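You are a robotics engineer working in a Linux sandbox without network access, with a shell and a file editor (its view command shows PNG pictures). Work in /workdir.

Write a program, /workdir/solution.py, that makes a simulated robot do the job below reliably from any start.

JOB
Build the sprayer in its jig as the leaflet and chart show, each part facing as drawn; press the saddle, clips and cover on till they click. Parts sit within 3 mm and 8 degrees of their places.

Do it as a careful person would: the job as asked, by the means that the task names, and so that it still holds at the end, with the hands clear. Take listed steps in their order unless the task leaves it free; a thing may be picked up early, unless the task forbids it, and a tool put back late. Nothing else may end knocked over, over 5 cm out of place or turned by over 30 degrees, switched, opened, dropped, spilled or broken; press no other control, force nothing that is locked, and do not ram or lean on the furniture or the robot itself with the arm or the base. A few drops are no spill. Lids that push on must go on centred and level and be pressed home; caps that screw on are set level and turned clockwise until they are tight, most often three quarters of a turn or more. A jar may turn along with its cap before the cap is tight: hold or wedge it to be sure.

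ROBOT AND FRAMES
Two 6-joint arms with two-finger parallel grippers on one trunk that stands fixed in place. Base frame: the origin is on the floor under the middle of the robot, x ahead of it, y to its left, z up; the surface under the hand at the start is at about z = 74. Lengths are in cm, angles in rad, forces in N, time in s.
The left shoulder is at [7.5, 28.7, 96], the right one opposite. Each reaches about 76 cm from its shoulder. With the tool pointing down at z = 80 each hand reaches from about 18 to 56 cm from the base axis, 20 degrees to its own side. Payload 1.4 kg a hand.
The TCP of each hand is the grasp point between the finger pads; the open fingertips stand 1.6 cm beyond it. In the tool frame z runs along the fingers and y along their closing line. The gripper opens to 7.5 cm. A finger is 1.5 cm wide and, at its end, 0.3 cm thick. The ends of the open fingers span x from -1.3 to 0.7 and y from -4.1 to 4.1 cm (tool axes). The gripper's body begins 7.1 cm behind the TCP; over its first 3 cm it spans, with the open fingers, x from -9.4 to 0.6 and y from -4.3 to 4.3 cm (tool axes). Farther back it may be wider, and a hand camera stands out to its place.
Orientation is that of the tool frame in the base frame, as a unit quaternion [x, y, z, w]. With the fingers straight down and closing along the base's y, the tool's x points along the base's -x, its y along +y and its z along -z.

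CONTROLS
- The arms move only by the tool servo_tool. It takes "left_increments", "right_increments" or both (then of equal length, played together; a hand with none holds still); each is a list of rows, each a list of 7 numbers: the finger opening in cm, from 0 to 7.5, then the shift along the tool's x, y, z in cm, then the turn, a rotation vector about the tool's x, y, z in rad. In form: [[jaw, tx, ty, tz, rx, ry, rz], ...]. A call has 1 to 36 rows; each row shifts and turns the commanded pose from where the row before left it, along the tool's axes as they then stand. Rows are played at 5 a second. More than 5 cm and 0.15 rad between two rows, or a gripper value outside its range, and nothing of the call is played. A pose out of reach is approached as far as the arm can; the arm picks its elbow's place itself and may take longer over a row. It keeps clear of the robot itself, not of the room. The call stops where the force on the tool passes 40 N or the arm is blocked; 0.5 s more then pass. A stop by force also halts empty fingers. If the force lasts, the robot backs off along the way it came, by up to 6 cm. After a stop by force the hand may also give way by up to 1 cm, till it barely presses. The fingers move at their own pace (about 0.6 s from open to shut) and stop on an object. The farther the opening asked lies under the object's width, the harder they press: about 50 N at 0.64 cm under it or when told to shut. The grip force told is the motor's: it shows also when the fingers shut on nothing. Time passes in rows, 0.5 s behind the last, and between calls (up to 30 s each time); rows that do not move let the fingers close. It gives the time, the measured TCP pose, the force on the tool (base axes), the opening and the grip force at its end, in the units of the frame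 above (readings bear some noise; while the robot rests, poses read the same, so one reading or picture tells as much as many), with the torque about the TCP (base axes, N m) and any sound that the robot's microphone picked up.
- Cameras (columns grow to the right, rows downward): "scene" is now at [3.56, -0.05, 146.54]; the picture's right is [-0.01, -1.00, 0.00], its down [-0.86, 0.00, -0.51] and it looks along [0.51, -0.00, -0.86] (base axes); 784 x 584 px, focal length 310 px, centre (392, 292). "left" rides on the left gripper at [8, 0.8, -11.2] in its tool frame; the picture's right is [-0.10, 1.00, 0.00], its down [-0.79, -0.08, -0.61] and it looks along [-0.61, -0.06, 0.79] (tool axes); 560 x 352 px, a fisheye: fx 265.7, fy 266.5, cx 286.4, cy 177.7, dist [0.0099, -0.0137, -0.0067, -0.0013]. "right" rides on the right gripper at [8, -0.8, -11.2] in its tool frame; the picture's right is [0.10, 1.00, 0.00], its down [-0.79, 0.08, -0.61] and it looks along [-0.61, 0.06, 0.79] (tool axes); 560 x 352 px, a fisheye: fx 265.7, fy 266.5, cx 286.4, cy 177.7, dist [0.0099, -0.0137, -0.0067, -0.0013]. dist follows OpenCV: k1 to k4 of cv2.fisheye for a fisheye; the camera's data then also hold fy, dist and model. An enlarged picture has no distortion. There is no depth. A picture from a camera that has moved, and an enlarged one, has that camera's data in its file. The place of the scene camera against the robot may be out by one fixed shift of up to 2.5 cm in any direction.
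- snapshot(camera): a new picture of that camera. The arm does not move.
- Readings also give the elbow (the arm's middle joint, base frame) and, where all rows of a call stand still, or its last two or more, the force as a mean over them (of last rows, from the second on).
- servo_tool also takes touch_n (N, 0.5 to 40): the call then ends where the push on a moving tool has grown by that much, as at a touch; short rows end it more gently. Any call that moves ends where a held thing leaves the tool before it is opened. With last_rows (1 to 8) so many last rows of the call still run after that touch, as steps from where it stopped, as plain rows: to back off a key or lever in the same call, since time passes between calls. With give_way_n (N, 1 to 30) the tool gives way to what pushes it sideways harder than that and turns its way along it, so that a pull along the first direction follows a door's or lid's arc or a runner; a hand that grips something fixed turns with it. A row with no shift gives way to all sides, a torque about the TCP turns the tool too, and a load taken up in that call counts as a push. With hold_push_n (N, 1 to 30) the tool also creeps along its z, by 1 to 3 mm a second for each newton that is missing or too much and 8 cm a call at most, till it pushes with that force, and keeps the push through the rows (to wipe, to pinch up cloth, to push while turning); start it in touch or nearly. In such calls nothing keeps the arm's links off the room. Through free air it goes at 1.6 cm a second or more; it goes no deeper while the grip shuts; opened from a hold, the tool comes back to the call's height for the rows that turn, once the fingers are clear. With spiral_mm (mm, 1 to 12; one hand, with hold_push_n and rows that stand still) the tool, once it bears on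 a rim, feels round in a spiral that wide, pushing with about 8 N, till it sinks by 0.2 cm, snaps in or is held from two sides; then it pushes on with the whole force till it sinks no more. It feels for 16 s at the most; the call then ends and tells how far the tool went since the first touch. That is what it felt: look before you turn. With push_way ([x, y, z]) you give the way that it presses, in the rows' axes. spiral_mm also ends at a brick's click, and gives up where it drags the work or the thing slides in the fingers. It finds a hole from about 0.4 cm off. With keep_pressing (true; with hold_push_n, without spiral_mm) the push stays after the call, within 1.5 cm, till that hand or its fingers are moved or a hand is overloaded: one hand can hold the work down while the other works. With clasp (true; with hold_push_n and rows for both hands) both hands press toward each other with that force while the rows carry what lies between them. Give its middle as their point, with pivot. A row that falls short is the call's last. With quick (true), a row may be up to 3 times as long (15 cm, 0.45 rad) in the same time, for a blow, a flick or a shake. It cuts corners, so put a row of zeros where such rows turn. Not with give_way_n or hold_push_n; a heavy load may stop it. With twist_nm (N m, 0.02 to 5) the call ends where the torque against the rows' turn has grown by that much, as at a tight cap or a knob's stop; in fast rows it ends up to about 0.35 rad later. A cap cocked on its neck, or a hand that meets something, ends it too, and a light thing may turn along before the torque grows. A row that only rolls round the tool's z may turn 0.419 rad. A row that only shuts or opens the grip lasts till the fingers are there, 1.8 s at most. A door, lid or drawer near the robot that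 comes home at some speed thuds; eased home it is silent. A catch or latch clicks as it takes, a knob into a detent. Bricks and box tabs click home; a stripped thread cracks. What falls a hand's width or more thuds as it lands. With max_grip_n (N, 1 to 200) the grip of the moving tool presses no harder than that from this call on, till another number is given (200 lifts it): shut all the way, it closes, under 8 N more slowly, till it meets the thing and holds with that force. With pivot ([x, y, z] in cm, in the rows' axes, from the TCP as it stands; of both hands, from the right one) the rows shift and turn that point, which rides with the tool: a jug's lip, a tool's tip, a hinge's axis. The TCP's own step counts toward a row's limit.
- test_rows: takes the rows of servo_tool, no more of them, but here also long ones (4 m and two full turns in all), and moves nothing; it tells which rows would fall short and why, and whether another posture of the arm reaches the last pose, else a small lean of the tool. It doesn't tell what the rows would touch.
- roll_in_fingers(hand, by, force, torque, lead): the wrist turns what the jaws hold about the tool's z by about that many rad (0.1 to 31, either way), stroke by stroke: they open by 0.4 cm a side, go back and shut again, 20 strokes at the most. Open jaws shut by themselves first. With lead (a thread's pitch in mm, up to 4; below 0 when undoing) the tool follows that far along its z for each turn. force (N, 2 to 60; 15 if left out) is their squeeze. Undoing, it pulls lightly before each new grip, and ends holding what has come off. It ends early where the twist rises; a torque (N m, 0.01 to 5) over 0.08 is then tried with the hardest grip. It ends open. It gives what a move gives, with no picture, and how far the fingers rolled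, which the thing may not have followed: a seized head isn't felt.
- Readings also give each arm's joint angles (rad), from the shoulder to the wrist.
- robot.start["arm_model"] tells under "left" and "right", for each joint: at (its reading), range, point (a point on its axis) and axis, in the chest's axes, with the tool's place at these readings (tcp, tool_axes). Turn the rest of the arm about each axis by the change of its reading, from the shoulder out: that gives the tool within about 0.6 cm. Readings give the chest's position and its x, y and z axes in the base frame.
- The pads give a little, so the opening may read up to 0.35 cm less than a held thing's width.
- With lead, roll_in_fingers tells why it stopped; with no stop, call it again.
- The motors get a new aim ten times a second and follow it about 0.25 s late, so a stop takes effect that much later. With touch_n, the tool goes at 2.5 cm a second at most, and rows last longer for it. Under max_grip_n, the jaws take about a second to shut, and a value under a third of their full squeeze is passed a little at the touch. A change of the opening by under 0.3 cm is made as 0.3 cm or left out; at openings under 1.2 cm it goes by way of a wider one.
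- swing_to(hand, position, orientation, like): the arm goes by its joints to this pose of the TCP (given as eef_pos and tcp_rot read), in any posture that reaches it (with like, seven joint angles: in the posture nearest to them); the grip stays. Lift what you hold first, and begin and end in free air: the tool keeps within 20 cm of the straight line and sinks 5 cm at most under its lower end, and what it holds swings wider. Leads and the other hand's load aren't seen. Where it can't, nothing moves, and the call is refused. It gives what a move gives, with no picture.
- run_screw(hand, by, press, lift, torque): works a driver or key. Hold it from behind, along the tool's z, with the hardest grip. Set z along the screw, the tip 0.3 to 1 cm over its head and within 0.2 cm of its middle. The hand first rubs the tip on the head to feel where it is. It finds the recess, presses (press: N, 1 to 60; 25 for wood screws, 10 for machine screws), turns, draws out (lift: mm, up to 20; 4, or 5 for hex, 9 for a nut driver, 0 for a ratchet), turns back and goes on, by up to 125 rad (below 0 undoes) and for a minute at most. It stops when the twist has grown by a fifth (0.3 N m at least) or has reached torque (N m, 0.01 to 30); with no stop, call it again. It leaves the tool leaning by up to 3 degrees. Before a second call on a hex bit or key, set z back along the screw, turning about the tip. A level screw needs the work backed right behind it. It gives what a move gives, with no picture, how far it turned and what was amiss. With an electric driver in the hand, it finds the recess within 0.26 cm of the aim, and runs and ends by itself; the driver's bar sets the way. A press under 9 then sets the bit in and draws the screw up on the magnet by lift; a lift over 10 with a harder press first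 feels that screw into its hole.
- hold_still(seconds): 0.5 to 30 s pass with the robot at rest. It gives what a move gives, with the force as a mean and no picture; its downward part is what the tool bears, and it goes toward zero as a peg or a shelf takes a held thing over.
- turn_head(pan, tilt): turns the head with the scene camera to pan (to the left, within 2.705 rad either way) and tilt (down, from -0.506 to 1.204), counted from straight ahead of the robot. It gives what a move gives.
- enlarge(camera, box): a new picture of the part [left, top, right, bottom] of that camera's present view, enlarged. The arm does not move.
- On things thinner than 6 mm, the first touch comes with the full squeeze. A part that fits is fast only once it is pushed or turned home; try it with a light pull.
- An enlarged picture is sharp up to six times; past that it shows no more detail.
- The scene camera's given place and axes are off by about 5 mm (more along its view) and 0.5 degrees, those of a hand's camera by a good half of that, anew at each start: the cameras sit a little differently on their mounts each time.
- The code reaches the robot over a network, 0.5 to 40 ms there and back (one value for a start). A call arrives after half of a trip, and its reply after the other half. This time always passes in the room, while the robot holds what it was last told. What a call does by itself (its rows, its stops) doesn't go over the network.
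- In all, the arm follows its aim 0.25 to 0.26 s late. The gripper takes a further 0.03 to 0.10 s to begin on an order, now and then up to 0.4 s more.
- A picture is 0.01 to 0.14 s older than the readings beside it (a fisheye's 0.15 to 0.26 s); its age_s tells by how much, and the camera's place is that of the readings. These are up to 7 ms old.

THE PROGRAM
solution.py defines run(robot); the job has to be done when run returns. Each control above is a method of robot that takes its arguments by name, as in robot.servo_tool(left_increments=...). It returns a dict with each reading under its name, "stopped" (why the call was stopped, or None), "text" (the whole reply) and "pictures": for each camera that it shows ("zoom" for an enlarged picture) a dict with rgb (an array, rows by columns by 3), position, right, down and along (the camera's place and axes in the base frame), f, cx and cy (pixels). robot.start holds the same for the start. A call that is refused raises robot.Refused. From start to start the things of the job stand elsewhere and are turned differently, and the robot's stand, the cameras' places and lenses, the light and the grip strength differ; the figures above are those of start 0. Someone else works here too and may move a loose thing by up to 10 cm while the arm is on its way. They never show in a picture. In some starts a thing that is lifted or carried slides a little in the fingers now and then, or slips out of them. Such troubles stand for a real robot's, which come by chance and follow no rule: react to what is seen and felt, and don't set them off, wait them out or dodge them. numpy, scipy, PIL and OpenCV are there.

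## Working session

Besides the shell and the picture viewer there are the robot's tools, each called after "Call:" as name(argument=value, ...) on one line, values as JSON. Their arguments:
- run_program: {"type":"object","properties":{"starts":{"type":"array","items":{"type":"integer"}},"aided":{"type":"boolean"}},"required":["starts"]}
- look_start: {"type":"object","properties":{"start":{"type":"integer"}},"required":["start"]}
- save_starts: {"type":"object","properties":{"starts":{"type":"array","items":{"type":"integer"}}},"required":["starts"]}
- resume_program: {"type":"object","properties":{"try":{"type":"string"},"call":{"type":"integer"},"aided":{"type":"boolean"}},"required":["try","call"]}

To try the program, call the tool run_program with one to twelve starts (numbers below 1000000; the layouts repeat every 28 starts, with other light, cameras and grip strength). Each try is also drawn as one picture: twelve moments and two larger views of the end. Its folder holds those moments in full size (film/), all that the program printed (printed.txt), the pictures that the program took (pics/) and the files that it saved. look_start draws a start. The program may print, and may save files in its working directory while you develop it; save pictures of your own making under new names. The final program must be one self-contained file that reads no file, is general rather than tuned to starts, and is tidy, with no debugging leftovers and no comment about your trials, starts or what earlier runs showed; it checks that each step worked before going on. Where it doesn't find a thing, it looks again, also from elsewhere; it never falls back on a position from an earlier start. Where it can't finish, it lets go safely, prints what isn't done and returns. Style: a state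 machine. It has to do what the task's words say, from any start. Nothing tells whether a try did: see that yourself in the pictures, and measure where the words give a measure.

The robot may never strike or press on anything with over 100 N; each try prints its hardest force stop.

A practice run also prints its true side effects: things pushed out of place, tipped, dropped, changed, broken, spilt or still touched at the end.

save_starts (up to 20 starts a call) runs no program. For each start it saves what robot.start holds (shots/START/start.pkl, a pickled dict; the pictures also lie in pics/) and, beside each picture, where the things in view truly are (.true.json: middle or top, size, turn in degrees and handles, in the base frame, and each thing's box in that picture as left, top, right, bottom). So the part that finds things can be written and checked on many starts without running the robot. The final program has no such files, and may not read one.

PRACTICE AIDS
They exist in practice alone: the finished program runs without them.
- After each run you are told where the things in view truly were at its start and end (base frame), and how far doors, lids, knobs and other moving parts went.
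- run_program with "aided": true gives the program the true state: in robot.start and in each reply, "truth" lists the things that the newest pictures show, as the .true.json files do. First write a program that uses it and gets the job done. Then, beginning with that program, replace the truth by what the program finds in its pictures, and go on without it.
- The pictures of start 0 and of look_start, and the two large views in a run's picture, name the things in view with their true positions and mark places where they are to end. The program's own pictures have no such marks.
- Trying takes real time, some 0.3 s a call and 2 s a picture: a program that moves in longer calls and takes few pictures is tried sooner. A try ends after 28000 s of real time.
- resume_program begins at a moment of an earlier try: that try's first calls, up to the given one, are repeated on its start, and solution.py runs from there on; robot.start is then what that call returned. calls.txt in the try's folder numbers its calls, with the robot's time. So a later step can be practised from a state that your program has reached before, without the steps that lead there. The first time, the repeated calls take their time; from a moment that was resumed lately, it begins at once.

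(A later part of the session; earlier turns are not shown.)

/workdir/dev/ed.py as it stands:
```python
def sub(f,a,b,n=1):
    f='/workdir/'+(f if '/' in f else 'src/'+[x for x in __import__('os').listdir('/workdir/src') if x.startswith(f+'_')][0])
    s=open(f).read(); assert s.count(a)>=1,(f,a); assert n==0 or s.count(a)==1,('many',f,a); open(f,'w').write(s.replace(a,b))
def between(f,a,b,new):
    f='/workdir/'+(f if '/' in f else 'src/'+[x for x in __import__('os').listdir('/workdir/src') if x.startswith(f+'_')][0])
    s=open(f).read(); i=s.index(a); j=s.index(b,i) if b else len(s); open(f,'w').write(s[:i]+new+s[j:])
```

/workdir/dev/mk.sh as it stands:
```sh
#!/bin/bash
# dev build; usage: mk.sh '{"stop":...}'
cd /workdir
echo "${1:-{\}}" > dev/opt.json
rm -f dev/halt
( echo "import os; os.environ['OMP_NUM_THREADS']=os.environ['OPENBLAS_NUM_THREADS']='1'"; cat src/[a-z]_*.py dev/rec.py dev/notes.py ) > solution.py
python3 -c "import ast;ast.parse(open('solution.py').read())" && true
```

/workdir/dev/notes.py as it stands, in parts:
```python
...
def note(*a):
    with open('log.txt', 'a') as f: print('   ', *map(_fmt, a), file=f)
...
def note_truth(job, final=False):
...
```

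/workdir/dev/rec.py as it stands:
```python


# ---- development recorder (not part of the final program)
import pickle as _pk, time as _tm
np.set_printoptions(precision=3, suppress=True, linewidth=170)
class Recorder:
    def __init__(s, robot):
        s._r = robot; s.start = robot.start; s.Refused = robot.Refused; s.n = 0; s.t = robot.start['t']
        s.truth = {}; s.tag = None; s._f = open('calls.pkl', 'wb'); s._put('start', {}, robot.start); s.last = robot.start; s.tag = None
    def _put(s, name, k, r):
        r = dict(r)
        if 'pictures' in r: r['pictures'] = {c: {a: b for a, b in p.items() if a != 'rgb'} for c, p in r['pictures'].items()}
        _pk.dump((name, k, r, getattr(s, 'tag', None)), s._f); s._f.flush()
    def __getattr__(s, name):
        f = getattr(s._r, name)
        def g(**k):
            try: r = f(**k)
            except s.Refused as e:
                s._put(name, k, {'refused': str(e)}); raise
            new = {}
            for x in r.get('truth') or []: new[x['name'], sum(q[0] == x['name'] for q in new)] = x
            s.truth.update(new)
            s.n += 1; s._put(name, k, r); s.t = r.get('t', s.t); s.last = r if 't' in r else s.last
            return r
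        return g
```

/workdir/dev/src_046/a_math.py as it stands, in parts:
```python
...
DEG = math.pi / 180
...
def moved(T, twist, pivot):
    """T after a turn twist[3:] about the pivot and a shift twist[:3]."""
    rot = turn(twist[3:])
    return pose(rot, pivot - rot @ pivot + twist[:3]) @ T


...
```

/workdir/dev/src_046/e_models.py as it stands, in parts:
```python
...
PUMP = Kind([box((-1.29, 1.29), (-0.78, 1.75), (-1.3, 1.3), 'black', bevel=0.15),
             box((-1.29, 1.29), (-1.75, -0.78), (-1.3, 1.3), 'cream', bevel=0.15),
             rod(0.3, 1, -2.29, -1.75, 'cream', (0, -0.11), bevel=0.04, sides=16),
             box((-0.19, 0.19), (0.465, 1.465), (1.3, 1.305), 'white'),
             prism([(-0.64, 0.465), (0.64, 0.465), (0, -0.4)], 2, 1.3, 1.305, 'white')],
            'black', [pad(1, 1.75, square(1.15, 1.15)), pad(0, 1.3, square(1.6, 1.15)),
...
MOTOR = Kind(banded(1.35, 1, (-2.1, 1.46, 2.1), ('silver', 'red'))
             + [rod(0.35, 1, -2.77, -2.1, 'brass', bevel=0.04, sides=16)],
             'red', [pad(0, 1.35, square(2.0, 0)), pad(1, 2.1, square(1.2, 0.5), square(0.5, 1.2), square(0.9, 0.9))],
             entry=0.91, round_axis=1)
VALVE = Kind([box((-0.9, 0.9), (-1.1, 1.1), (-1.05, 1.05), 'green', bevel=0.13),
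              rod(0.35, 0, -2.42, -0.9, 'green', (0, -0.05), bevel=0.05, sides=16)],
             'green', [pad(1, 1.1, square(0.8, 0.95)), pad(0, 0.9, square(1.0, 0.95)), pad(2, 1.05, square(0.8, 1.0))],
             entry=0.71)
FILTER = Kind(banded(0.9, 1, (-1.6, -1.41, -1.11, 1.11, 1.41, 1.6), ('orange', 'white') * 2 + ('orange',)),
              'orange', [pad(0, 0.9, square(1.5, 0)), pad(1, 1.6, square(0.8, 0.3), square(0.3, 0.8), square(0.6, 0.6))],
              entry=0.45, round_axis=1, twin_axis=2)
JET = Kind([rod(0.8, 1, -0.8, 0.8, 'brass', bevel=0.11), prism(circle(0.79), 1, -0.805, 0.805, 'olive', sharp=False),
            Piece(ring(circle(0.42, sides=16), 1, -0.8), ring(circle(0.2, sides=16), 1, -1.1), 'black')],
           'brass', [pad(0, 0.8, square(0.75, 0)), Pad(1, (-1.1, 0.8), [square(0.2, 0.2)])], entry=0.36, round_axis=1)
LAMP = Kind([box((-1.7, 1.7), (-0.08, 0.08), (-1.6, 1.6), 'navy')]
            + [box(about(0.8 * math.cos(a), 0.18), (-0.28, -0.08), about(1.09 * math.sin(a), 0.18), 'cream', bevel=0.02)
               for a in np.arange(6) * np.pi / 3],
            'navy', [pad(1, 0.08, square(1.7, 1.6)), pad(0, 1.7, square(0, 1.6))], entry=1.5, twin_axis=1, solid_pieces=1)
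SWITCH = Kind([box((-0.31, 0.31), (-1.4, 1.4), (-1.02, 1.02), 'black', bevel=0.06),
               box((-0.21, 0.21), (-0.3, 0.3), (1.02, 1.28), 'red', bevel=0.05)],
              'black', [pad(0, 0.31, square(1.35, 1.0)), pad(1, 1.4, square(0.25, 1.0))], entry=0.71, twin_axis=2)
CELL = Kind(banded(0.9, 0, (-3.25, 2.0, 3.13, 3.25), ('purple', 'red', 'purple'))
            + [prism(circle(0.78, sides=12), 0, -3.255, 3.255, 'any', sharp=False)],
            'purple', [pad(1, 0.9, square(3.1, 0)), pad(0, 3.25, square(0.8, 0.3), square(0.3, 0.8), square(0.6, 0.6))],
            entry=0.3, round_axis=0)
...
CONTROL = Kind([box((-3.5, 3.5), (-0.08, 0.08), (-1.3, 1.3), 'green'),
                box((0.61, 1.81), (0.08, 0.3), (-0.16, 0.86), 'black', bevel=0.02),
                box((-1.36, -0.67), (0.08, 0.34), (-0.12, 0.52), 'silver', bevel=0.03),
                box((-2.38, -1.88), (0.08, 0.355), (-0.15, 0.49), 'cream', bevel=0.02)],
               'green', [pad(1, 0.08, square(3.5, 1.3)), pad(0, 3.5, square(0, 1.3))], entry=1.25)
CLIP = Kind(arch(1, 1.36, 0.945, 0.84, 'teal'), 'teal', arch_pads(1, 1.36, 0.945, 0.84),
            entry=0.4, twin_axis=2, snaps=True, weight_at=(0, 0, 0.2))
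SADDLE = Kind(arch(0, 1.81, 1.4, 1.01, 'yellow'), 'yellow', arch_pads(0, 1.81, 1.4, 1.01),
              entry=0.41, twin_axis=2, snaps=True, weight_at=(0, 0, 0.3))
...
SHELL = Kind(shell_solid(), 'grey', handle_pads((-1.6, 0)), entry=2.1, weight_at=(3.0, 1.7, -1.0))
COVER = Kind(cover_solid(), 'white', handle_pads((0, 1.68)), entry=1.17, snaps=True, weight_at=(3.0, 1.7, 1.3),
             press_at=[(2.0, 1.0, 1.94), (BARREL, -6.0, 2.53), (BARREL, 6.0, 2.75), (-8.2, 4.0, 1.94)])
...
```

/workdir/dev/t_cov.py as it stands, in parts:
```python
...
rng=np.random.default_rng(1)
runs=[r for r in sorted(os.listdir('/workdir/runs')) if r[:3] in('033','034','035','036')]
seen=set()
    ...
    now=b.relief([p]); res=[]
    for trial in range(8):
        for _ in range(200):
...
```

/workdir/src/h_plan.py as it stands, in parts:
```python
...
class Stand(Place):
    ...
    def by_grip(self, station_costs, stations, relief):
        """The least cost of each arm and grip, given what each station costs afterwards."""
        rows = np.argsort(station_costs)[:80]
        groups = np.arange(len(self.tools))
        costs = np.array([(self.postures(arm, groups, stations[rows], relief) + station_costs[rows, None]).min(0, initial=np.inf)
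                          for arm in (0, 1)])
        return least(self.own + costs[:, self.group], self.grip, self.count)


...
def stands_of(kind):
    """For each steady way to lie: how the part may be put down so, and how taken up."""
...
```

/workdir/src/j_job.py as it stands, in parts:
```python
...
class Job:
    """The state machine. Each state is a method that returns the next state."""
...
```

View /tmp/a.png

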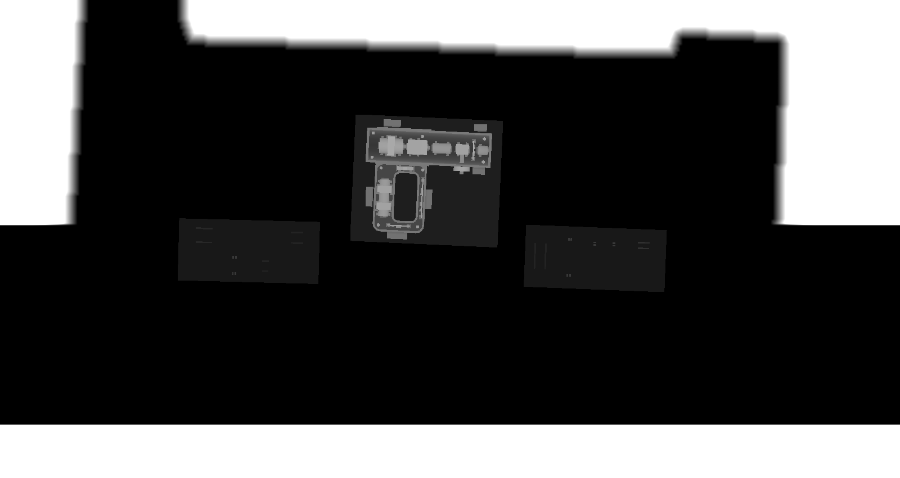

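```bash
cd /workdir/dev; python3 - <<'EOF'
from lib import *
for k in (SHELL,COVER,PUMP,MOTOR,VALVE,FILTER,JET,SWITCH,CELL,CLIP,SADDLE,LAMP,CONTROL): print([len(p.tools) for p,t in stands_of(k)],end=' ')
EOF
python3 - <<'EOF'
from ed import *
sub('h',"        rows = np.argsort(station_costs)[:80]\n","        rows = np.argsort(station_costs)[:min(np.isfinite(station_costs).sum(), max(80, 300000 // len(self.tools)))]\n")
EOF
python3 t_132.py | head -4; cat t_cov.py | sed "s/('033','034','035','036')/('039','042','046')/; s/range(8)/range(5)/" > t_cov2.py; time timeout 400 python3 t_cov2.py
```

```text
[145] [135] [444, 446, 438, 435, 388] [262, 420] [350, 349, 312, 338, 341] [138, 420] [94, 392] [86, 76] [160, 420, 420] [286, 322, 127] [102, 332, 133] [108, 108] [98, 60] cover [ 71.009 -25.868] -172.6319557034249 boards {1: array([50.357, 35.736]), -1: array([ 49.058, -25.916])}
0 leave 460 [-105, -90, -75, -60, -45, -30, -15, 0, 15, 30, 45, 60] arrive 120 [-165, -150, 105, 120, 135, 150, 165, 180] both 0
1 leave 675 [-105, -90, -75, -60, -45, -30, -15, 0, 15, 30, 45, 60, 75, 90, 105, 120, 150, 165, 180] arrive 120 [-165, -150, 105, 120, 135, 150, 165, 180] both 23
2 leave 785 [-165, -150, -105, -90, -75, -60, -45, -30, -15, 0, 15, 30, 45, 60, 75, 90, 105, 120, 135, 150, 165, 180] arrive 120 [-165, -150, 105, 120, 135, 150, 165, 180] both 120
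7 [ 54. -28.] 6 [0, 0, 0, 0, 0]
8 [ 53. -30.] -1 [0, 0, 0, 0, 0]
10 [ 59. -39.] -174 [1, 1, 1, 1, 1]
11 [ 69. -42.] -2 [0, 0, 0, 0, 0]
13 [ 58. -32.] -177 [1, 1, 1, 1, 1]
15 [ 68. -32.] -83 [0, ('X', 0, array([ 70., -35.]), -111), 0, 0, 0]
17 [ 51. -31.] -5 [0, 0, 0, 0, 0]
20 [ 71. -26.] -173 [2, 2, 2, 1, 1]
25 [ 67. -26.] -88 [0, ('X', 0, array([ 70., -21.]), -93), 0, 0, ('X', 0, array([ 71., -19.]), -95)]
0 [ 56. -36.] -3 [0, 0, 0, 0, 0]
1 [ 61. -21.] 97 [0, 1, 0, 1, 1]
2 [ 63. -33.] 9 [0, 0, 0, 0, 0]
3 [ 55. -35.] 2 [0, 0, 0, 0, 0]
4 [ 63. -26.] 7 [0, 0, 0, 0, 0]
5 [ 60. -22.] 5 [0, 0, 0, 0, 0]
6 [ 50. -33.] 3 [0, 0, 0, 0, 0]
9 [ 61. -23.] -6 [0, 0, 0, 0, 0]
real	0m26.975s
user	0m24.579s
sys	0m2.265s
```

```bash
cd /workdir/dev; python3 - <<'EOF'
from ed import *
sub('h',"        rows = np.argsort(station_costs)[:min(np.isfinite(station_costs).sum(), max(80, 300000 // len(self.tools)))]\n        groups = np.arange(len(self.tools))\n","        rows, groups = np.flatnonzero(np.isfinite(station_costs)), np.arange(len(self.tools))\n")
EOF
cat > x_pinch.py <<'EOF'
_acc=Job.accept;_n=[0]
def accept(self):
    if self.part.kind is not JET: return _acc(self)
    note_truth(self,True)
    _n[0]+=1
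    if _n[0]>2: raise SystemExit
    self.tries.clear()
    seat=self.bench.seat(self.part)
    self.part.T=moved(seat,np.r_[0,0,0,0,0,(12 if _n[0]%2 else -12)*DEG],seat[:3,3])
    note('INDUCE',_n[0])
    return self.pinch
Job.accept=accept
EOF
cd ..; dev/mk.sh '{"resume":["042_start116",325],"x":"x_pinch.py"}'
```

```text
(no output)
```

Call:
resume_program(try="042_start116", call=325, aided=true)

```text
start 116: the program ran to its end; ended at 685 s after 101 calls; force stops 0; side effects: none; picture: runs/047_start116/film.png
truly, at the start (base frame, cm): lower shell middle [63.4, 36.1, 75.8], turned -98.0 degrees; pump motor middle [44.8, 49.5, 76.1], turned -85.0 degrees; water pump middle [35.0, 43.2, 75.3], turned -90.0 degrees; inline filter middle [52.5, -1.4, 75.9], turned -26.0 degrees; inlet valve middle [48.4, 56.1, 75.0], turned -163.0 degrees; lamp board middle [40.7, 40.0, 76.4], turned -90.0 degrees; brass jet middle [42.7, 57.1, 74.8], turned 17.0 degrees; battery cell middle [53.9, 10.9, 75.9], turned -89.0 degrees; control board middle [41.7, -19.8, 76.1], turned -83.0 degrees; charging board middle [45.0, -25.5, 76.1], turned -83.0 degrees; trigger switch middle [34.9, -26.5, 74.3], turned -110.0 degrees; motor saddle middle [49.1, 36.2, 75.0], turned -52.0 degrees; cell clip middle [39.2, -43.0, 74.6], turned 71.0 degrees; cell clip middle [44.3, -3.3, 75.2], turned -44.0 degrees; vented cover middle [63.2, -25.5, 75.3], turned -83.0 degrees; kitting board middle [42.2, -24.4, 75.0], turned -83.0 degrees
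truly, at the end (base frame, cm): lower shell middle [56.0, 6.9, 77.3], turned -90.0 degrees; pump motor middle [62.0, 13.3, 78.0], turned -90.0 degrees; water pump middle [62.0, 8.7, 78.1], turned -90.0 degrees; inline filter middle [62.0, 4.6, 78.0], turned -90.0 degrees; inlet valve middle [61.2, 0.9, 78.2], turned -90.0 degrees; lamp board middle [40.7, 40.0, 76.4], turned -90.0 degrees; brass jet middle [62.0, -2.8, 78.0], turned -89.0 degrees; battery cell middle [40.2, 20.0, 74.9], turned 60.0 degrees; control board middle [41.7, -19.8, 76.1], turned -83.0 degrees; charging board middle [45.0, -25.5, 76.1], turned -83.0 degrees; trigger switch middle [34.9, -26.5, 74.3], turned -110.0 degrees; motor saddle middle [49.1, 36.2, 75.0], turned -52.0 degrees; cell clip middle [39.2, -43.0, 74.6], turned 71.0 degrees; cell clip middle [44.3, -3.3, 75.2], turned -44.0 degrees; vented cover middle [63.2, -25.5, 75.3], turned -83.0 degrees; kitting board middle [42.2, -24.4, 75.0], turned -83.0 degrees
halted
calls 426 sim 684.6 real 899
```

```bash
cd /workdir; ls runs | tail -20; grep -n "pinch\|turned\|INDUCE\|CHECK\|TRUTH" runs/047_start116/log.txt | head -60; cat dev/final.sh; cat dev/mk.sh
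```

```text
042_start121
042_start122
042_start123
043_start116
044_start116
045_start124
045_start125
045_start126
045_start127
045_start128
045_start129
045_start130
045_start131
045_start132
045_start133
045_start134
045_start135
046_start124
046_start132
047_start116
2:325 t=511 real=617 pinch brass jet
4:    pinch 1.59 [0.025 -0.035 -0.011] skew -10.82
5:      turned [-0.02 0.04 -0.04 0.05 -0.41 0.11]
8:    TRUTH brass jet [-0.030 0.069 -0.064] yaw 0 tilt 45
14:    CHECK brass jet 0.07 0.49
17:    INDUCE 1
18:345 t=543 real=674 pinch brass jet
20:    pinch 1.56 [0.08 -0.02 0.10] skew 11.91
21:      turned [-0.07 -0.03 -0.05 -0.25 0.27 -0.63]
24:    TRUTH brass jet [-0.030 0.069 0.036] yaw -10 tilt 43
30:    CHECK brass jet 0.04 15.43
34:    CHECK brass jet 0.06 13.88
36:366 t=581 real=734 pinch brass jet
38:    pinch 1.56 [0.087 -0.034 0.006] skew -9.25
39:      turned [-0.00 -0.04 -0.05 0.10 -0.26 0.14]
42:    TRUTH brass jet [-0.030 0.069 -0.064] yaw 0 tilt 45
48:    CHECK brass jet 0.07 1.46
51:    INDUCE 2
52:386 t=615 real=788 pinch brass jet
54:    pinch 1.59 [0.019 -0.040 0.018] skew -11.91
55:      turned [-0.06 -0.02 -0.14 0.11 -0.08 0.03]
58:    TRUTH brass jet [0.27 0.07 0.04] yaw 8 tilt 43
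64:    CHECK brass jet 0.07 14.74
68:    CHECK brass jet 0.08 12.94
70:409 t=655 real=849 pinch brass jet
72:    pinch 1.56 [-0.007 0.014 0.033] skew 8.60
73:      turned [-0.03 -0.04 -0.04 0.02 0.27 -0.37]
76:    TRUTH brass jet [0.10 0.07 0.04] yaw 1 tilt 42
82:    CHECK brass jet 0.11 5.48
#!/bin/bash
# final build
cd /workdir
cat src/[a-z]_*.py | grep -v '#dev$' > solution.py
python3 -c "import ast;ast.parse(open('solution.py').read())" && python3 dev/lint.py solution.py | grep -v "unused local" | head -20
wc solution.py
#!/bin/bash
# dev build; usage: mk.sh '{"stop":...}'
cd /workdir
echo "${1:-{\}}" > dev/opt.json
rm -f dev/halt
( echo "import os; os.environ['OMP_NUM_THREADS']=os.environ['OPENBLAS_NUM_THREADS']='1'"; cat src/[a-z]_*.py dev/rec.py dev/notes.py ) > solution.py
python3 -c "import ast;ast.parse(open('solution.py').read())" && true
```

```bash
cd /workdir; cat src/j_job.py
```

```text
# ---------------------------------------------------------------- the job

GRIP_FORCE, LIGHT_FORCE, PINCH_FORCE = 30, 12, 20
SEATING_FORCE, PRESS_FORCES, COVER_FORCES = 4, (17, 23, 29), (23, 29, 34)
STEP = 0.45


def backed_off(tool, by, up=0.0):
    return shifted(tool, up * EZ - by * tool[:3, 2])


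def grip_depth(part, grip):
    """How far the tool has to back off till its fingers are clear of the part."""
    points = apply(inv(grip), skin_points(part.solid))
    near = (np.abs(points[:, 1]) < 4.5) & (points[:, 0] < 1.0) & (points[:, 0] > finger_at(points[:, 2], 1) - 0.4)
    return TIP + 0.5 - points[near, 2].min(initial=0.0)


class Job:
    """The state machine. Each state is a method that returns the next state."""

    def __init__(self, robot):
        self.robot, self.bench = robot, Bench()
        self.arms = {side: Arm(robot, name) for name, side in SIDES.items()}
        self.arm = self.arms[1]
        self.ready = self.inspected = self.holding = self.ending = False
        self.part, self.before = None, ()
        self.move = self.grip = self.first_grip = self.seating = None
        self.tries, self.doubts = Counter(), []

    def run(self, state):
        while state is not None:
            checkpoint(self, state)  #dev
            try:
                state = state()
            except (Stopped, self.robot.Refused, ValueError):
                note_stop(self)  #dev
                self.ending |= not self.allowed('recover', 8)
                state = self.recover if not self.ending or self.allowed('end', 4) else None
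        missing = [part.name for part in self.bench.parts if not part.built]
        if missing:
            print('Not done: ' + ', '.join(missing))
        if self.doubts:
            print('Not surely in place: ' + ', '.join(dict.fromkeys(self.doubts)))
        if not missing and not self.doubts:
            print('The sprayer is built.')

    def allowed(self, what, times):
        """Counts a try at something for the present part, and tells whether it is still within its number."""
        self.tries[self.part and self.part.name, what] += 1
        return self.tries[self.part and self.part.name, what] <= times

    def go(self, side, tool):
        """Takes an empty hand to a pose, with the other one out of its way."""
        relief = self.bench.relief()
        self.arm = self.arms[-side]
        self.arm.park(relief)
        self.arm = self.arms[side]
        self.arm.travel(tool, relief)

    def clear_hands(self):
        relief = self.bench.relief()
        for self.arm in (self.arm, self.arms[-self.arm.side]):
            self.arm.park(relief)

    def view_from_above(self, point, distance, *wishes):
        """Takes a hand's camera to where it looks freely down at a point; None if there is no such place."""
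        found = plan_view(point, self.bench.relief(), distance, (self.arm.side, -self.arm.side), *wishes)
        if found:
            self.arms[found[0]].jaw = 6.0 if distance < 20 else WIDE_OPEN
            self.go(*found)
        return found

    # ------------------------------------------------------------ finding things

    def overview(self):
        """A sharp picture of the whole table, with both hands out of the way."""
        self.clear_hands()
        wide = self.robot.snapshot(camera='scene')['pictures']['scene']
        size = np.array(wide['rgb'].shape[1::-1])
        corners = [[size / 2 + np.array([(i, j), (i + 1, j + 1)]) * size * wide['f'] / 1760 for i in range(-2, 2)]
                   for j in (-1, 0)]
        tiles = [[self.robot.enlarge(camera='scene', box=box.ravel().tolist())['pictures']['zoom'] for box in row]
                 for row in corners]
        view = View.of(dict(tiles[0][0], rgb=np.vstack([np.hstack([tile['rgb'] for tile in row]) for row in tiles])))
        view.T = View.of(wide).T
        return view

    def set_up(self):
        """Finds the jig, measures both arms against it, and finds the parts."""
        bench = self.bench
        for pan, tilt in ((0, 1.0), (0, 0.92), (0.2, 1.06), (-0.2, 1.06)):
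            self.robot.turn_head(pan=pan, tilt=tilt)
            if bench.find_jig(self.overview()):
                break
        else:
            return self.finish
        calibration = Calibration(self.arms, bench)
        for arm in self.arms.values():
            arm.jaw, found = 4.0, 0
            for T in calibration.viewpoints(arm):
                if found < 7:
                    self.go(arm.side, T)
                    found += calibration.observe(arm)
            note('cal', arm.name, found, len(calibration.finger_views))  #dev
            if found < 3:
                return self.set_up if self.allowed('set up', 1) else self.finish
        note('calibration', calibration.unknowns[:12], calibration.unknowns[12:], (calibration.misfits(calibration.unknowns) ** 2).sum(1).round())  #dev
        self.ready = True
        return self.survey

    def survey(self):
        """Finds where all loose things lie now."""
        view = self.overview()
        self.bench.survey(view)
        note_bench(self, view)  #dev
        return self.choose

    def choose(self):
        """Takes up the leaflet's next part; before the shell, those that have to be moved early."""
        bench = self.bench
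        todo = [part for part in bench.parts if not part.built]
        if not todo or self.ending:
            return self.finish
        self.part, self.before = todo[0], ()
        if self.part is bench.shell:
            for i, part in enumerate(todo[1:-1], 1):
                if not part.stays and (part.T is None or must_move_early(part, bench, todo[:i])):
                    self.part, self.before = part, todo[:i]
                    break
        if self.part.T is None:
            return self.search
        if bench.in_shell(self.part):
            adrift = self.part.kind is COVER and COVER.apart(self.part.T, bench.seat(self.part))[0] > 3
            return self.plan if self.part.measured or adrift else self.check
        return self.inspect if self.part.kind is COVER and not self.inspected else self.plan

    def search(self):
        """Looks over the table for a part; where that fails, at its seat, and from above with a hand's camera."""
        part, bench = self.part, self.bench
        if not self.allowed('search', 12):
            return self.finish
        self.survey()
        if part.T is None and self.seating and self.allowed('search seat', 1):
            part.T = bench.seat(part)
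            return self.check
        places = [bench.jig[:3, 3] + (x, y, 0) for y in (0, 18, -18, 36, -36) for x in (8, -6, -20)]
        for place in [part.last_seen] * (part.last_seen is not None) + places:
            if part.T is not None or part.kind.large:
                break
            place = np.r_[place[:2], TABLE_Z + 2]
            if self.view_from_above(place, 27):
                bench.find_small(self.arm.look(place, 16, []), [part])
                note('scan', place, part.T is not None)  #dev
        part.stays |= part.T is None
        return self.choose if part.T is not None or self.allowed('miss', 2) else self.finish

    def sighted(self, T, anew=True, doubted=False):
        """Where the hand's camera sees the loose part that should be at T; None if it isn't near.

        Anew, and where the view allows it, every way in which the part might lie there is considered;
        for a board that is thought to stand, only where that is doubted.
        """
        part, arm, bench = self.part, self.arm, self.bench
        kind, others = part.kind, bench.backdrop([part])
        if kind.large:
            view = arm.look(blend(arm.T, T, 0.5)[:3, 3], 13, others)
        else:
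            view = arm.look(T[:3, 3], 2 * kind.reach + 1.5, others)
        if part.measured:
            return T if self.anchor(view, T, anew) else None
        standing, leaning = kind.thin and not kind.on_its_face(T), kind.levelled(T)[1] > 0.05
        any_way = anew and not (kind.large or standing or part.confirmed) and view.T[2, 2] < -0.4
        if not any_way:
            doubt, tilt = 0.6 if anew else 0.2, 0.01 + 0.03 * leaning if kind.large else 0.02
            info = spread((doubt, doubt, doubt / 2.5), (tilt, tilt, 0.04 if kind.thin or kind.large else 0.1))
            if standing and leaning:
                info = spread((doubt, doubt, doubt / 2.5), 0.03 + 0.15 * np.eye(3)[1 - kind.flat_axis], T)
            fit = fit_pose(part.solid, T, [view], info, 0.35, search=1.6 * doubt)
            quality, seen = fit.score - 0.2, fit.T
            if doubted and standing:
                seen, any_way = best_flip(kind, seen, [view], FLIPS, 4), quality < 0.18
        if any_way:
            quality, seen = sight(kind, view, T[:3, 3], bench.ground(), 0.15, T)
        note_fit(self, 'sight', view, part, T, seen, quality)  #dev
        return kind.nearest_twin(faced(kind, seen, [view]), T) if quality > 0.18 else None

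    def sighted_from_above(self):
        """Like sighted, from a free view; a board is looked at from the front, which tells which way up it is."""
        part, kind = self.part, self.part.kind
        part.confirmed = False
        if self.view_from_above(part.middle(), 27 if kind.large else 19, (), kind.front[None] @ part.T[:3, :3].T):
            return self.sighted(part.T, True, True)

    def anchor(self, view, T, first):
        """Corrects the arm's bias by where a view shows the shell, else all the work; the part in hand is at T."""
        bench, arm, part = self.bench, self.arm, self.part
        others, views = view.others, [view]
        marks = [(bench.work(), bench.jig, [others[0], others[-1]])] * 2
        if bench.shell.built and not part.kind.large:
            marks.insert(0, (SHELL.solid, bench.shell.T, [thing for thing in others if thing[0] is not SHELL.solid]))
            if first:
                views.insert(0, arm.look(blend(T, bench.shell.T, 0.3)[:3, 3], 13, others[:-1]))
        best = (0.0, None)
        for (solid, base, around), doubt in zip(marks, (0.35, 0.35, 1.3)[-len(marks):] if first else (0.12, 0.35)):
            if best[0] < 0.5:
                for each in views:
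                    each.others = around + [(part.solid, T)]
                fit = fit_pose(solid, base, views, spread(doubt, doubt / 30), 0.25, arm.T[:3, 3], 1.5 * doubt)
                note_fit(self, 'base', views[0], None, base, fit.T, fit.score, solid, count=fit.count)  #dev
                if fit.score > best[0] + 0.07:
                    best = fit.score, base @ inv(fit.T)
        view.others = others
        found = best[0] > (0.3 if part.kind is COVER else 0.37)
        if found:
            arm.correct(best[1], view)
        return found

    def inspect(self):
        """Before the cover hides it, measures how the shell has shifted and takes up again what has left its seat."""
        bench, self.inspected = self.bench, True
        if self.view_from_above(bench.shell.middle(), 27):
            view = self.arm.look(bench.shell.middle(), 15, [])
            bench.follow_shell(view)
            for part in bench.unseated(view):
                note('UNSEATED', part.name)  #dev
                part.built = part.measured = False
        return self.choose

    # ------------------------------------------------------------ picking a part up

    def plan(self):
        """Chooses the part's next move; one that sits badly and has no better grip is taken back as it was put in."""
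        part, bench = self.part, self.bench
        if not self.allowed('plan', 28):
            return self.finish
        source, move = plan_pick(part, bench, self.before)
        if part.measured and self.seating and (move is None or move.rough) and self.allowed('take back', 2):
            tool = shifted(self.seating.target @ self.seating.grip, -0.1 * EZ)
            source, move = part.T, self.seating._replace(grip=inv(part.T) @ tool, stop='aside')
        self.move = move
        note_move(self, source)  #dev
        out_of_reach = move is None or move.rough and len(part.failures) > 3
        if out_of_reach and not bench.in_shell(part) and plan_sweep(part, bench) and self.allowed('sweep', 6):
            return self.sweep
        if move is None:
            if self.before and not self.allowed('no early plan', 1):
                part.stays = True
                return self.choose
            if part.measured and part.kind.apart(part.T, bench.seat(part))[0] < 0.5:
                self.doubts.append(part.name)
                return self.accept
            part.lose()
            return self.search if self.allowed('no plan', 2) else self.finish
        part.T, self.grip = source, self.move.grip
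        return self.approach

    def sweep(self):
        """Draws a part that no grip reaches toward an arm, with the fingertips bearing on it."""
        part, bench = self.part, self.bench
        seen = self.sighted_from_above()
        part.T, part.failures = part.T if seen is None else seen, []
        found = (seen is not None or not self.allowed('not seen', 1)) and plan_sweep(part, bench)
        if found:
            side, start, end = found
            note('sweep', _desc(side, start), _desc(side, end))  #dev
            self.arms[side].jaw = PRESS_GAP
            self.go(side, shifted(start, 1.5 * EZ))
            self.arm.settle(shifted(start, 1.0 * EZ), 0.15, 0.3)
            for goal in (shifted(start, -0.6 * EZ), shifted(end, -0.8 * EZ), shifted(end, 3 * EZ)):
                self.arm.line(goal, 0.7)
                note('  at', (self.arm.T - goal)[:3, 3], self.arm.force, true_of(self, part.name))  #dev
        part.lose()
        return self.search

    def opening(self, tool):
        """The widest opening for which there is room round the part."""
        relief, least = self.bench.relief(), self.move.width + 2 * (0.3 if self.move.stop == 'aside' else PICK_SPARE)
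        extras = [more for more in (0.25, 0.5) if relief.sunk(apply(tool, finger_cloud(least, more + 0.25)), 0.2) < 0]
        return min(WIDE_OPEN, least + 2 * max(extras, default=0))

    def approach(self):
        """Brings the open fingers round the part, sighting it twice on the way unless it is hidden and just confirmed."""
        part, depth = self.part, grip_depth(self.part, self.grip)
        arm = self.arms[self.move.side]
        arm.jaw = self.opening(part.T @ self.grip)
        self.go(arm.side, backed_off(part.T @ self.grip, depth + 2.5, 1.0))
        for last in (False, True):
            seen = self.sighted(part.T, not last)
            if seen is None and not part.confirmed:
                part.failures.append((arm.side, self.grip))
                return self.look_again
            seen = part.T if seen is None else seen
            shift, angle = part.kind.apart(seen, part.T)
            part.T = seen
            if shift > 1.0 or angle > 0.2:
                return self.plan
            arm.reach(backed_off(seen @ self.grip, depth), 0.1 if last else 0.3, 0.35)
< truncated lines 301-428 >
        elif move.stop == 'seat':
            goal = shifted(goal, max(0, relief.sunk(apply(goal, load), 1.5) + 1.2) * EZ)
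        self.inspected = False
        arm.travel(goal, relief, load, 2.0 + droop)
        return self.put_down if move.stop == 'table' else self.align

    def lay_aside(self):
        """Plans to put the held part down, so that it can be taken better."""
        part, arm = self.part, self.arm
        part.failures.append((arm.side, self.move.grip))
        arm.line(shifted(arm.T, 3 * EZ))
        in_hand, move = plan_put_down(part, self.bench, arm.side, self.grip)
        if move is None or not self.allowed('lay aside', 4):
            stood = part.kind.thin and not part.kind.on_its_face(part.T)
            move = self.move._replace(target=part.T, grip=self.grip, stop='slot' if stood else 'table')
        else:
            self.grip = self.first_grip = inv(in_hand)
        self.move = move
        note_move(self, self.held())  #dev
        return self.carry

    def align(self):
        """Brings the part just over the mouth of its place."""
        part, arm, anchored = self.part, self.arm, False
        for looks in range(4):
            view = self.look_at_load()
            if not self.measure_grip(view, 0.3) and not looks and self.allowed('unseen', 1):
                return self.lay_aside
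            anchored |= self.anchor(view, self.held(), not anchored)
            goal = arm.attainable(self.tool_for((0.35 + max(self.mouth(), self.rise())) * EZ))
            error = twist_between(arm.T, goal, self.held()[:3, 3])
            note('align', error[:3], error[3:] / DEG)  #dev
            if looks > 1 and error[2] < -0.7 and self.allowed('held up', 2):
                arm.relax()
                return self.lay_aside
            if norm(error[:2]) > 0.6 and error[2] < -0.5:
                arm.line(shifted(goal, -error[2] * EZ))
            arm.settle(goal, 0.05, 0.3)
            if norm(error[:2]) < 0.15 and abs(error[2]) < 0.5 and norm(error[3:]) * part.kind.reach < 0.25:
                break
        return self.lay_aside if not anchored and self.move.stop == 'seat' and self.allowed('adrift', 1) else self.insert

    def step_down(self, goal, guided):
        """Lowers the part in short steps till it stalls; it is steered till its place guides it, so far above the goal."""
        arm, stalls = self.arm, 0
        left = (arm.T - goal)[2, 3]
        while left > 0.07 and stalls < 2:
            step = STEP if left > guided else left
            over = goal if left > guided else shifted(arm.T, -left * EZ)
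            arm.line(shifted(over, max(left - step, -0.1) * EZ), 0.2 if self.part.kind is COVER else 0.5)
            if (arm.T - goal)[2, 3] > max(guided, 0.07):
                arm.steer(goal, 0.09)
            stalls += left - (arm.T - goal)[2, 3] < 0.3 * min(step, left)
            left = (arm.T - goal)[2, 3]
            note('  step', (arm.T - goal)[:3, 3], arm.force)  #dev
        return left

    def lower(self, aside, rise):
        """Lowers the part, with a light push where only the joints' friction holds it up; tells how high it stays."""
        arm, goal = self.arm, self.tool_for(aside + rise * EZ)
        for _ in range(3):
            left = self.step_down(goal, self.mouth() - (0.3 if self.part.kind is COVER else 0.65) - rise)
            for _ in range(2):
                if (arm.T - goal)[2, 3] > 0.25 and arm.force[2] < 4:
                    arm.push(-1.5 * EZ, arm.T[:3, 3])
                    note('  push', (arm.T - goal)[:3, 3], arm.force)  #dev
            if arm.force[2] > 1.5 or not 0.3 < (arm.T - goal)[2, 3] < left - 0.2:
                break
        view = self.look_at_load()
        self.measure_grip(view, 0.3)
        self.anchor(view, self.held(), False)
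        for _ in range(3 * (self.part.kind is JET)):
            note('  steer', (arm.T - self.tool_for(aside))[:3, 3])  #dev
            arm.steer(self.tool_for(aside), 0.09, 0.4)
        note('inserted rise', rise, (arm.T - self.tool_for(np.zeros(3)))[:3, 3])  #dev
        return (arm.T - self.tool_for(np.zeros(3)))[2, 3]

    def insert(self):
        """Puts the part in; where it catches, it is tried a little aside, mostly along the camera's sight."""
        arm, kind, rise = self.arm, self.part.kind, self.rise()
        ahead = unit((self.held() - arm.camera())[:3, 3] * (1, 1, 0))
        deep_enough = max(rise + (0.2 if kind in ARCHES else 0.27), 0 if kind.large else self.mouth() - 0.65, 0.6 * (not self.mouth()))
        offsets = [(0, 0), (0.22, 0), (-0.22, 0), (0, 0.16), (0, -0.16), (0.45, 0), (-0.45, 0)]
        if kind.thin and not self.by_edges():
            offsets = [(0, 0), (-0.25, 0), (0.25, 0), (-0.5, 0), (0.5, 0), (0, 0.16), (0, -0.16), (-0.75, 0), (0.75, 0)]
        for along, across in offsets:
            aside = along * ahead + across * np.cross(EZ, ahead)
            if along or across:
                arm.relax()
                arm.line(shifted(arm.T, 0.4 * EZ), 0.6)
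                arm.settle(self.tool_for(aside + (0.35 + max(self.mouth(), rise)) * EZ), 0.05, 0.3)
            if self.lower(aside, rise) < deep_enough:
                return self.release
        arm.relax()
        return self.lay_aside if self.allowed('caught', 2) else self.release

    def put_down(self):
        """Sets the part on a level spot."""
        part, arm, target = self.part, self.arm, self.move.target
        self.measure_grip(self.look_at_load(), 0.3)
        tool = target @ self.move.grip
        T = part.kind.nearest_twin(tool @ inv(self.grip), target)
        level = part.kind.levelled(T)[0] if part.kind.levelled(target)[1] < 0.05 else T
        floor = apply(target, part.solid.corners)[:, 2].min()
        goal = part.kind.lying(level[:3, :3], (*level[:2, 3], floor)) @ inv(T) @ tool
        goal = goal if reachable(arm.side, goal) else tool
        arm.reach(shifted(goal, 0.5 * EZ), 0.3, 0.3)
        arm.line(shifted(goal, -0.2 * EZ), 0.5)
        note('down', twist_between(arm.T, goal, goal[:3, 3]), arm.force)  #dev
        return self.release

    def release(self):
        """Opens the fingers as far as there is room, and backs off along them."""
        part, arm, width = self.part, self.arm, self.move.width
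        part.T, tool, relief = self.held(), arm.T, self.bench.relief([part])
        spares = [spare for spare in (0.3, PICK_SPARE) if relief.sunk(apply(tool, finger_cloud(width, spare + 0.15))) < 0]
        arm.relax()
        self.holding = False
        self.seating = self.move._replace(grip=self.grip, target=part.T) if self.move.stop == 'seat' else None
        arm.set_jaw(width + 2 * max(spares, default=RELEASE_SPARE))
        note('released', arm.gap, (arm.T - tool)[:3, 3])  #dev
        depth = grip_depth(part, self.grip)
        arm.line(backed_off(tool, depth), 0.8)
        arm.line(backed_off(tool, depth + 1.5, 1.0))
        note_truth(self)  #dev
        return self.check if self.move.stop == 'seat' else self.relocate

    # ------------------------------------------------------------ checking, mending and pressing

    def look_at_part(self):
        """A view of the part in work, made true by the shell or the jig; none if they aren't seen."""
        part, arm = self.part, self.arm
        view = arm.look(blend(arm.T, part.T, 0.7 if part.kind.large else 1)[:3, 3],
                        14 if part.kind.large else max(4.5, part.kind.reach + 2), self.bench.backdrop([part]))
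        return [view] if self.anchor(view, part.T, True) else []

    def fit_in_shell(self, views):
        """The pose of the part in work that fits these views best; if it isn't at its seat, it may be turned."""
        part = self.part
        seat = part.kind.nearest_twin(self.bench.rest(part), part.T)
        starts = [(part.T, 0.6)] + [(seat, 0)] * (part.kind.apart(part.T, seat)[0] < 3)
        fits = [fit_pose(part.solid, T, views, spread(0.3, 0.12), 0.3, search=search) for T, search in starts]
        if max(fit.score for fit in fits) < 0.55 and not part.kind.large:
            T = starts[-1][0]
            fits += [fit_pose(part.solid, moved(T, np.r_[0, 0, 0.2, angle * axis], T[:3, 3]), views, spread(0.5, 0.2), 0.45, search=0.7)
                     for axis in T[:3, :3].T for angle in (-0.6, -0.3, 0.3, 0.6)]
        fit = max(fits, key=lambda fit: fit.score)
        return fit._replace(T=best_flip(part.kind, fit.T, views, FLIPS, 35) if part.kind.thin else faced(part.kind, fit.T, views))

    def check(self):
        """Measures from two or three sides how the part lies in its seat."""
        part, bench, kind = self.part, self.bench, self.part.kind
        if not self.allowed('check', 14):
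            return self.finish
        near_hand = norm((self.arm.T - part.T)[:3, 3]) < (16 if kind.large else 9)
        views, fit = self.look_at_part() if near_hand else [], None
        for looks in range(3):
            rays = [unit(part.T[:3, 3] - view.T[:3, 3]) for view in views]
            if self.view_from_above(part.middle(), 27 if kind.large else 19, rays, np.outer((1, -1), part.T[:3, :3] @ kind.front)):
                views = self.look_at_part() + views
            if len(views) < 2:
                continue
            fit = self.fit_in_shell(views)
            shift, angle = map(norm, bench.astray(part, fit.T))
            for k, view in enumerate(views): note_fit(self, 'placed%d' % k, view, part, kind.nearest_twin(bench.seat(part), fit.T), fit.T, fit.score, count=fit.count, quiet=k)  #dev
            note('CHECK', part.name, shift, angle / DEG)  #dev
            leeway = 1.6 if part.clicked else 1.45 if self.tries[part.name, 'check'] > 4 else 1.0 if len(views) < 3 else 1.3
            if fit.score > 0.42 and shift < 0.2 * leeway and angle < 5.5 * DEG * leeway ** 0.7:
                part.T = fit.T
                return self.press if kind.snaps and not part.clicked and self.allowed('press', 3) else self.accept
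            if len(views) > 2 or fit.score > 0.5 and kind.snaps and not part.clicked:
                break
        if fit is None or fit.score < 0.35:
            bench.dismiss(part)
            return self.search
        part.T, part.measured = fit.T, True
        return self.mend

    def mend(self):
        """Chooses how to set right a part that doesn't sit well: by a pinch, a press, or a new grip."""
        part, (shift, rot) = self.part, self.bench.astray(self.part, self.part.T)
        if part.clicked and not part.kind.large:
            self.doubts.append(part.name)
            return self.accept
        if norm(shift[:2]) < 0.45 and norm(rot) < 30 * DEG:
            turned = part.kind is JET and abs(rot[2]) > 0.6 * norm(rot)
            if part.kind is JET and self.seating and (turned or part.presses) and self.allowed('pinch', 4):
                return self.pinch
            if (part.kind.snaps or part.kind is JET and not turned) and norm(rot) < 20 * DEG and self.allowed('press', 3):
                return self.press
        return self.plan

    def pinch(self):
        """Squares the jet: the fingers shut on it, as low as they can go, and turn it back in its seat."""
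        self.move, self.grip = self.seating, self.seating.grip
        part, arm = self.part, self.arms[self.move.side]
        seat = part.kind.nearest_twin(self.bench.seat(part), self.move.target)
        skew = np.r_[np.zeros(5), np.cross(seat[:3, 1], part.T[:3, 1])[2]]
        tool = moved(shifted(seat, self.rise() * EZ) @ self.grip, 0.5 * skew, seat[:3, 3])
        depth, arm.jaw = grip_depth(part, self.grip), self.move.width + 2 * PICK_SPARE
        self.go(arm.side, backed_off(tool, depth + 1.5, 1.0))
        self.look_at_part()
        arm.reach(backed_off(tool, depth), 0.2, 0.3)
        arm.reach(tool, 0.06, 0.15)
        arm.set_jaw(0, PINCH_FORCE)
        note('pinch', arm.gap, (arm.T - tool)[:3, 3], 'skew', skew[5] / DEG)  #dev
        squared = moved(arm.T, -skew, seat[:3, 3])
        arm.reach(squared, 0.08, 0.25)
        note('  turned', twist_between(arm.T, squared, seat[:3, 3]) / (1, 1, 1, DEG, DEG, DEG))  #dev
        return self.release

    def press(self):
        """Presses the part down with the fingertips: one that snaps till it clicks, any other lightly."""
        part, bench, kind = self.part, self.bench, self.part.kind
        T = kind.nearest_twin(part.T, bench.seat(part))
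        for spot in kind.press_at:
            point = apply(T, spot)
            across = T[:3, kind.flat_axis] * (kind in ARCHES)
            found = not part.clicked and plan_press(point, bench.relief(), across, part.presses)
            if not found:
                continue
            part.presses.append(found)
            side, tool = found
            arm = self.arms[side]
            arm.jaw = PRESS_GAP
            self.go(side, shifted(tool, 2 * EZ))
            note('press', arm.name, _desc(side, tool))  #dev
            self.look_at_part()
            for force in COVER_FORCES if kind is COVER else PRESS_FORCES if kind.snaps else [SEATING_FORCE]:
                if not part.clicked:
                    arm.reach(shifted(tool, 0.5 * EZ), 0.06, 0.2)
                    arm.line(shifted(tool, -0.1 * EZ), 0.5)
                    note('touch', (arm.T - tool)[:3, 3], arm.force)  #dev
                    part.clicked = arm.press(point, force) and kind.snaps
                    arm.line(shifted(tool, 2 * EZ))
                    note_truth(self)  #dev
        self.arm.set_jaw(4.0)
        return self.check

    def accept(self):
        part, bench = self.part, self.bench
        part.T, part.built = part.T if part is bench.shell else bench.rest(part), True
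        if part.kind.snaps and not part.clicked:
            self.doubts.append(part.name)
        self.seating = None
        note_truth(self, True)  #dev
        return self.choose

    # ------------------------------------------------------------ troubles and the end

    def recover(self):
        """After a move that was stopped: lifts the hand, and goes on with its load or looks for the part."""
        part, arm, bench = self.part, self.arm, self.bench
        arm.resume()
        if self.holding and self.gripping():
            arm.line(shifted(arm.T, 1.5 * EZ))
            return self.carry if self.allowed('carry on', 1) and not self.ending else self.lay_aside
        if self.holding:
            T, self.holding = self.held(), False
            part.T = shifted(T, bench.relief([part]).sunk(apply(T, part.solid.corners)) * EZ)
        arm.line(backed_off(arm.T, 2.0, 2.0))
        if not self.ready:
            return self.finish if self.ending else self.set_up
        if part is not None and part.T is not None and not part.built:
            part.measured = False
            if not bench.in_shell(part):
                part.lose()
        return self.choose

    def finish(self):
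        self.clear_hands()


def run(robot):
    robot = Recorder(robot)  #dev
    if resumed(robot): return  #dev
    job = Job(robot)
    job.run(job.set_up)
```

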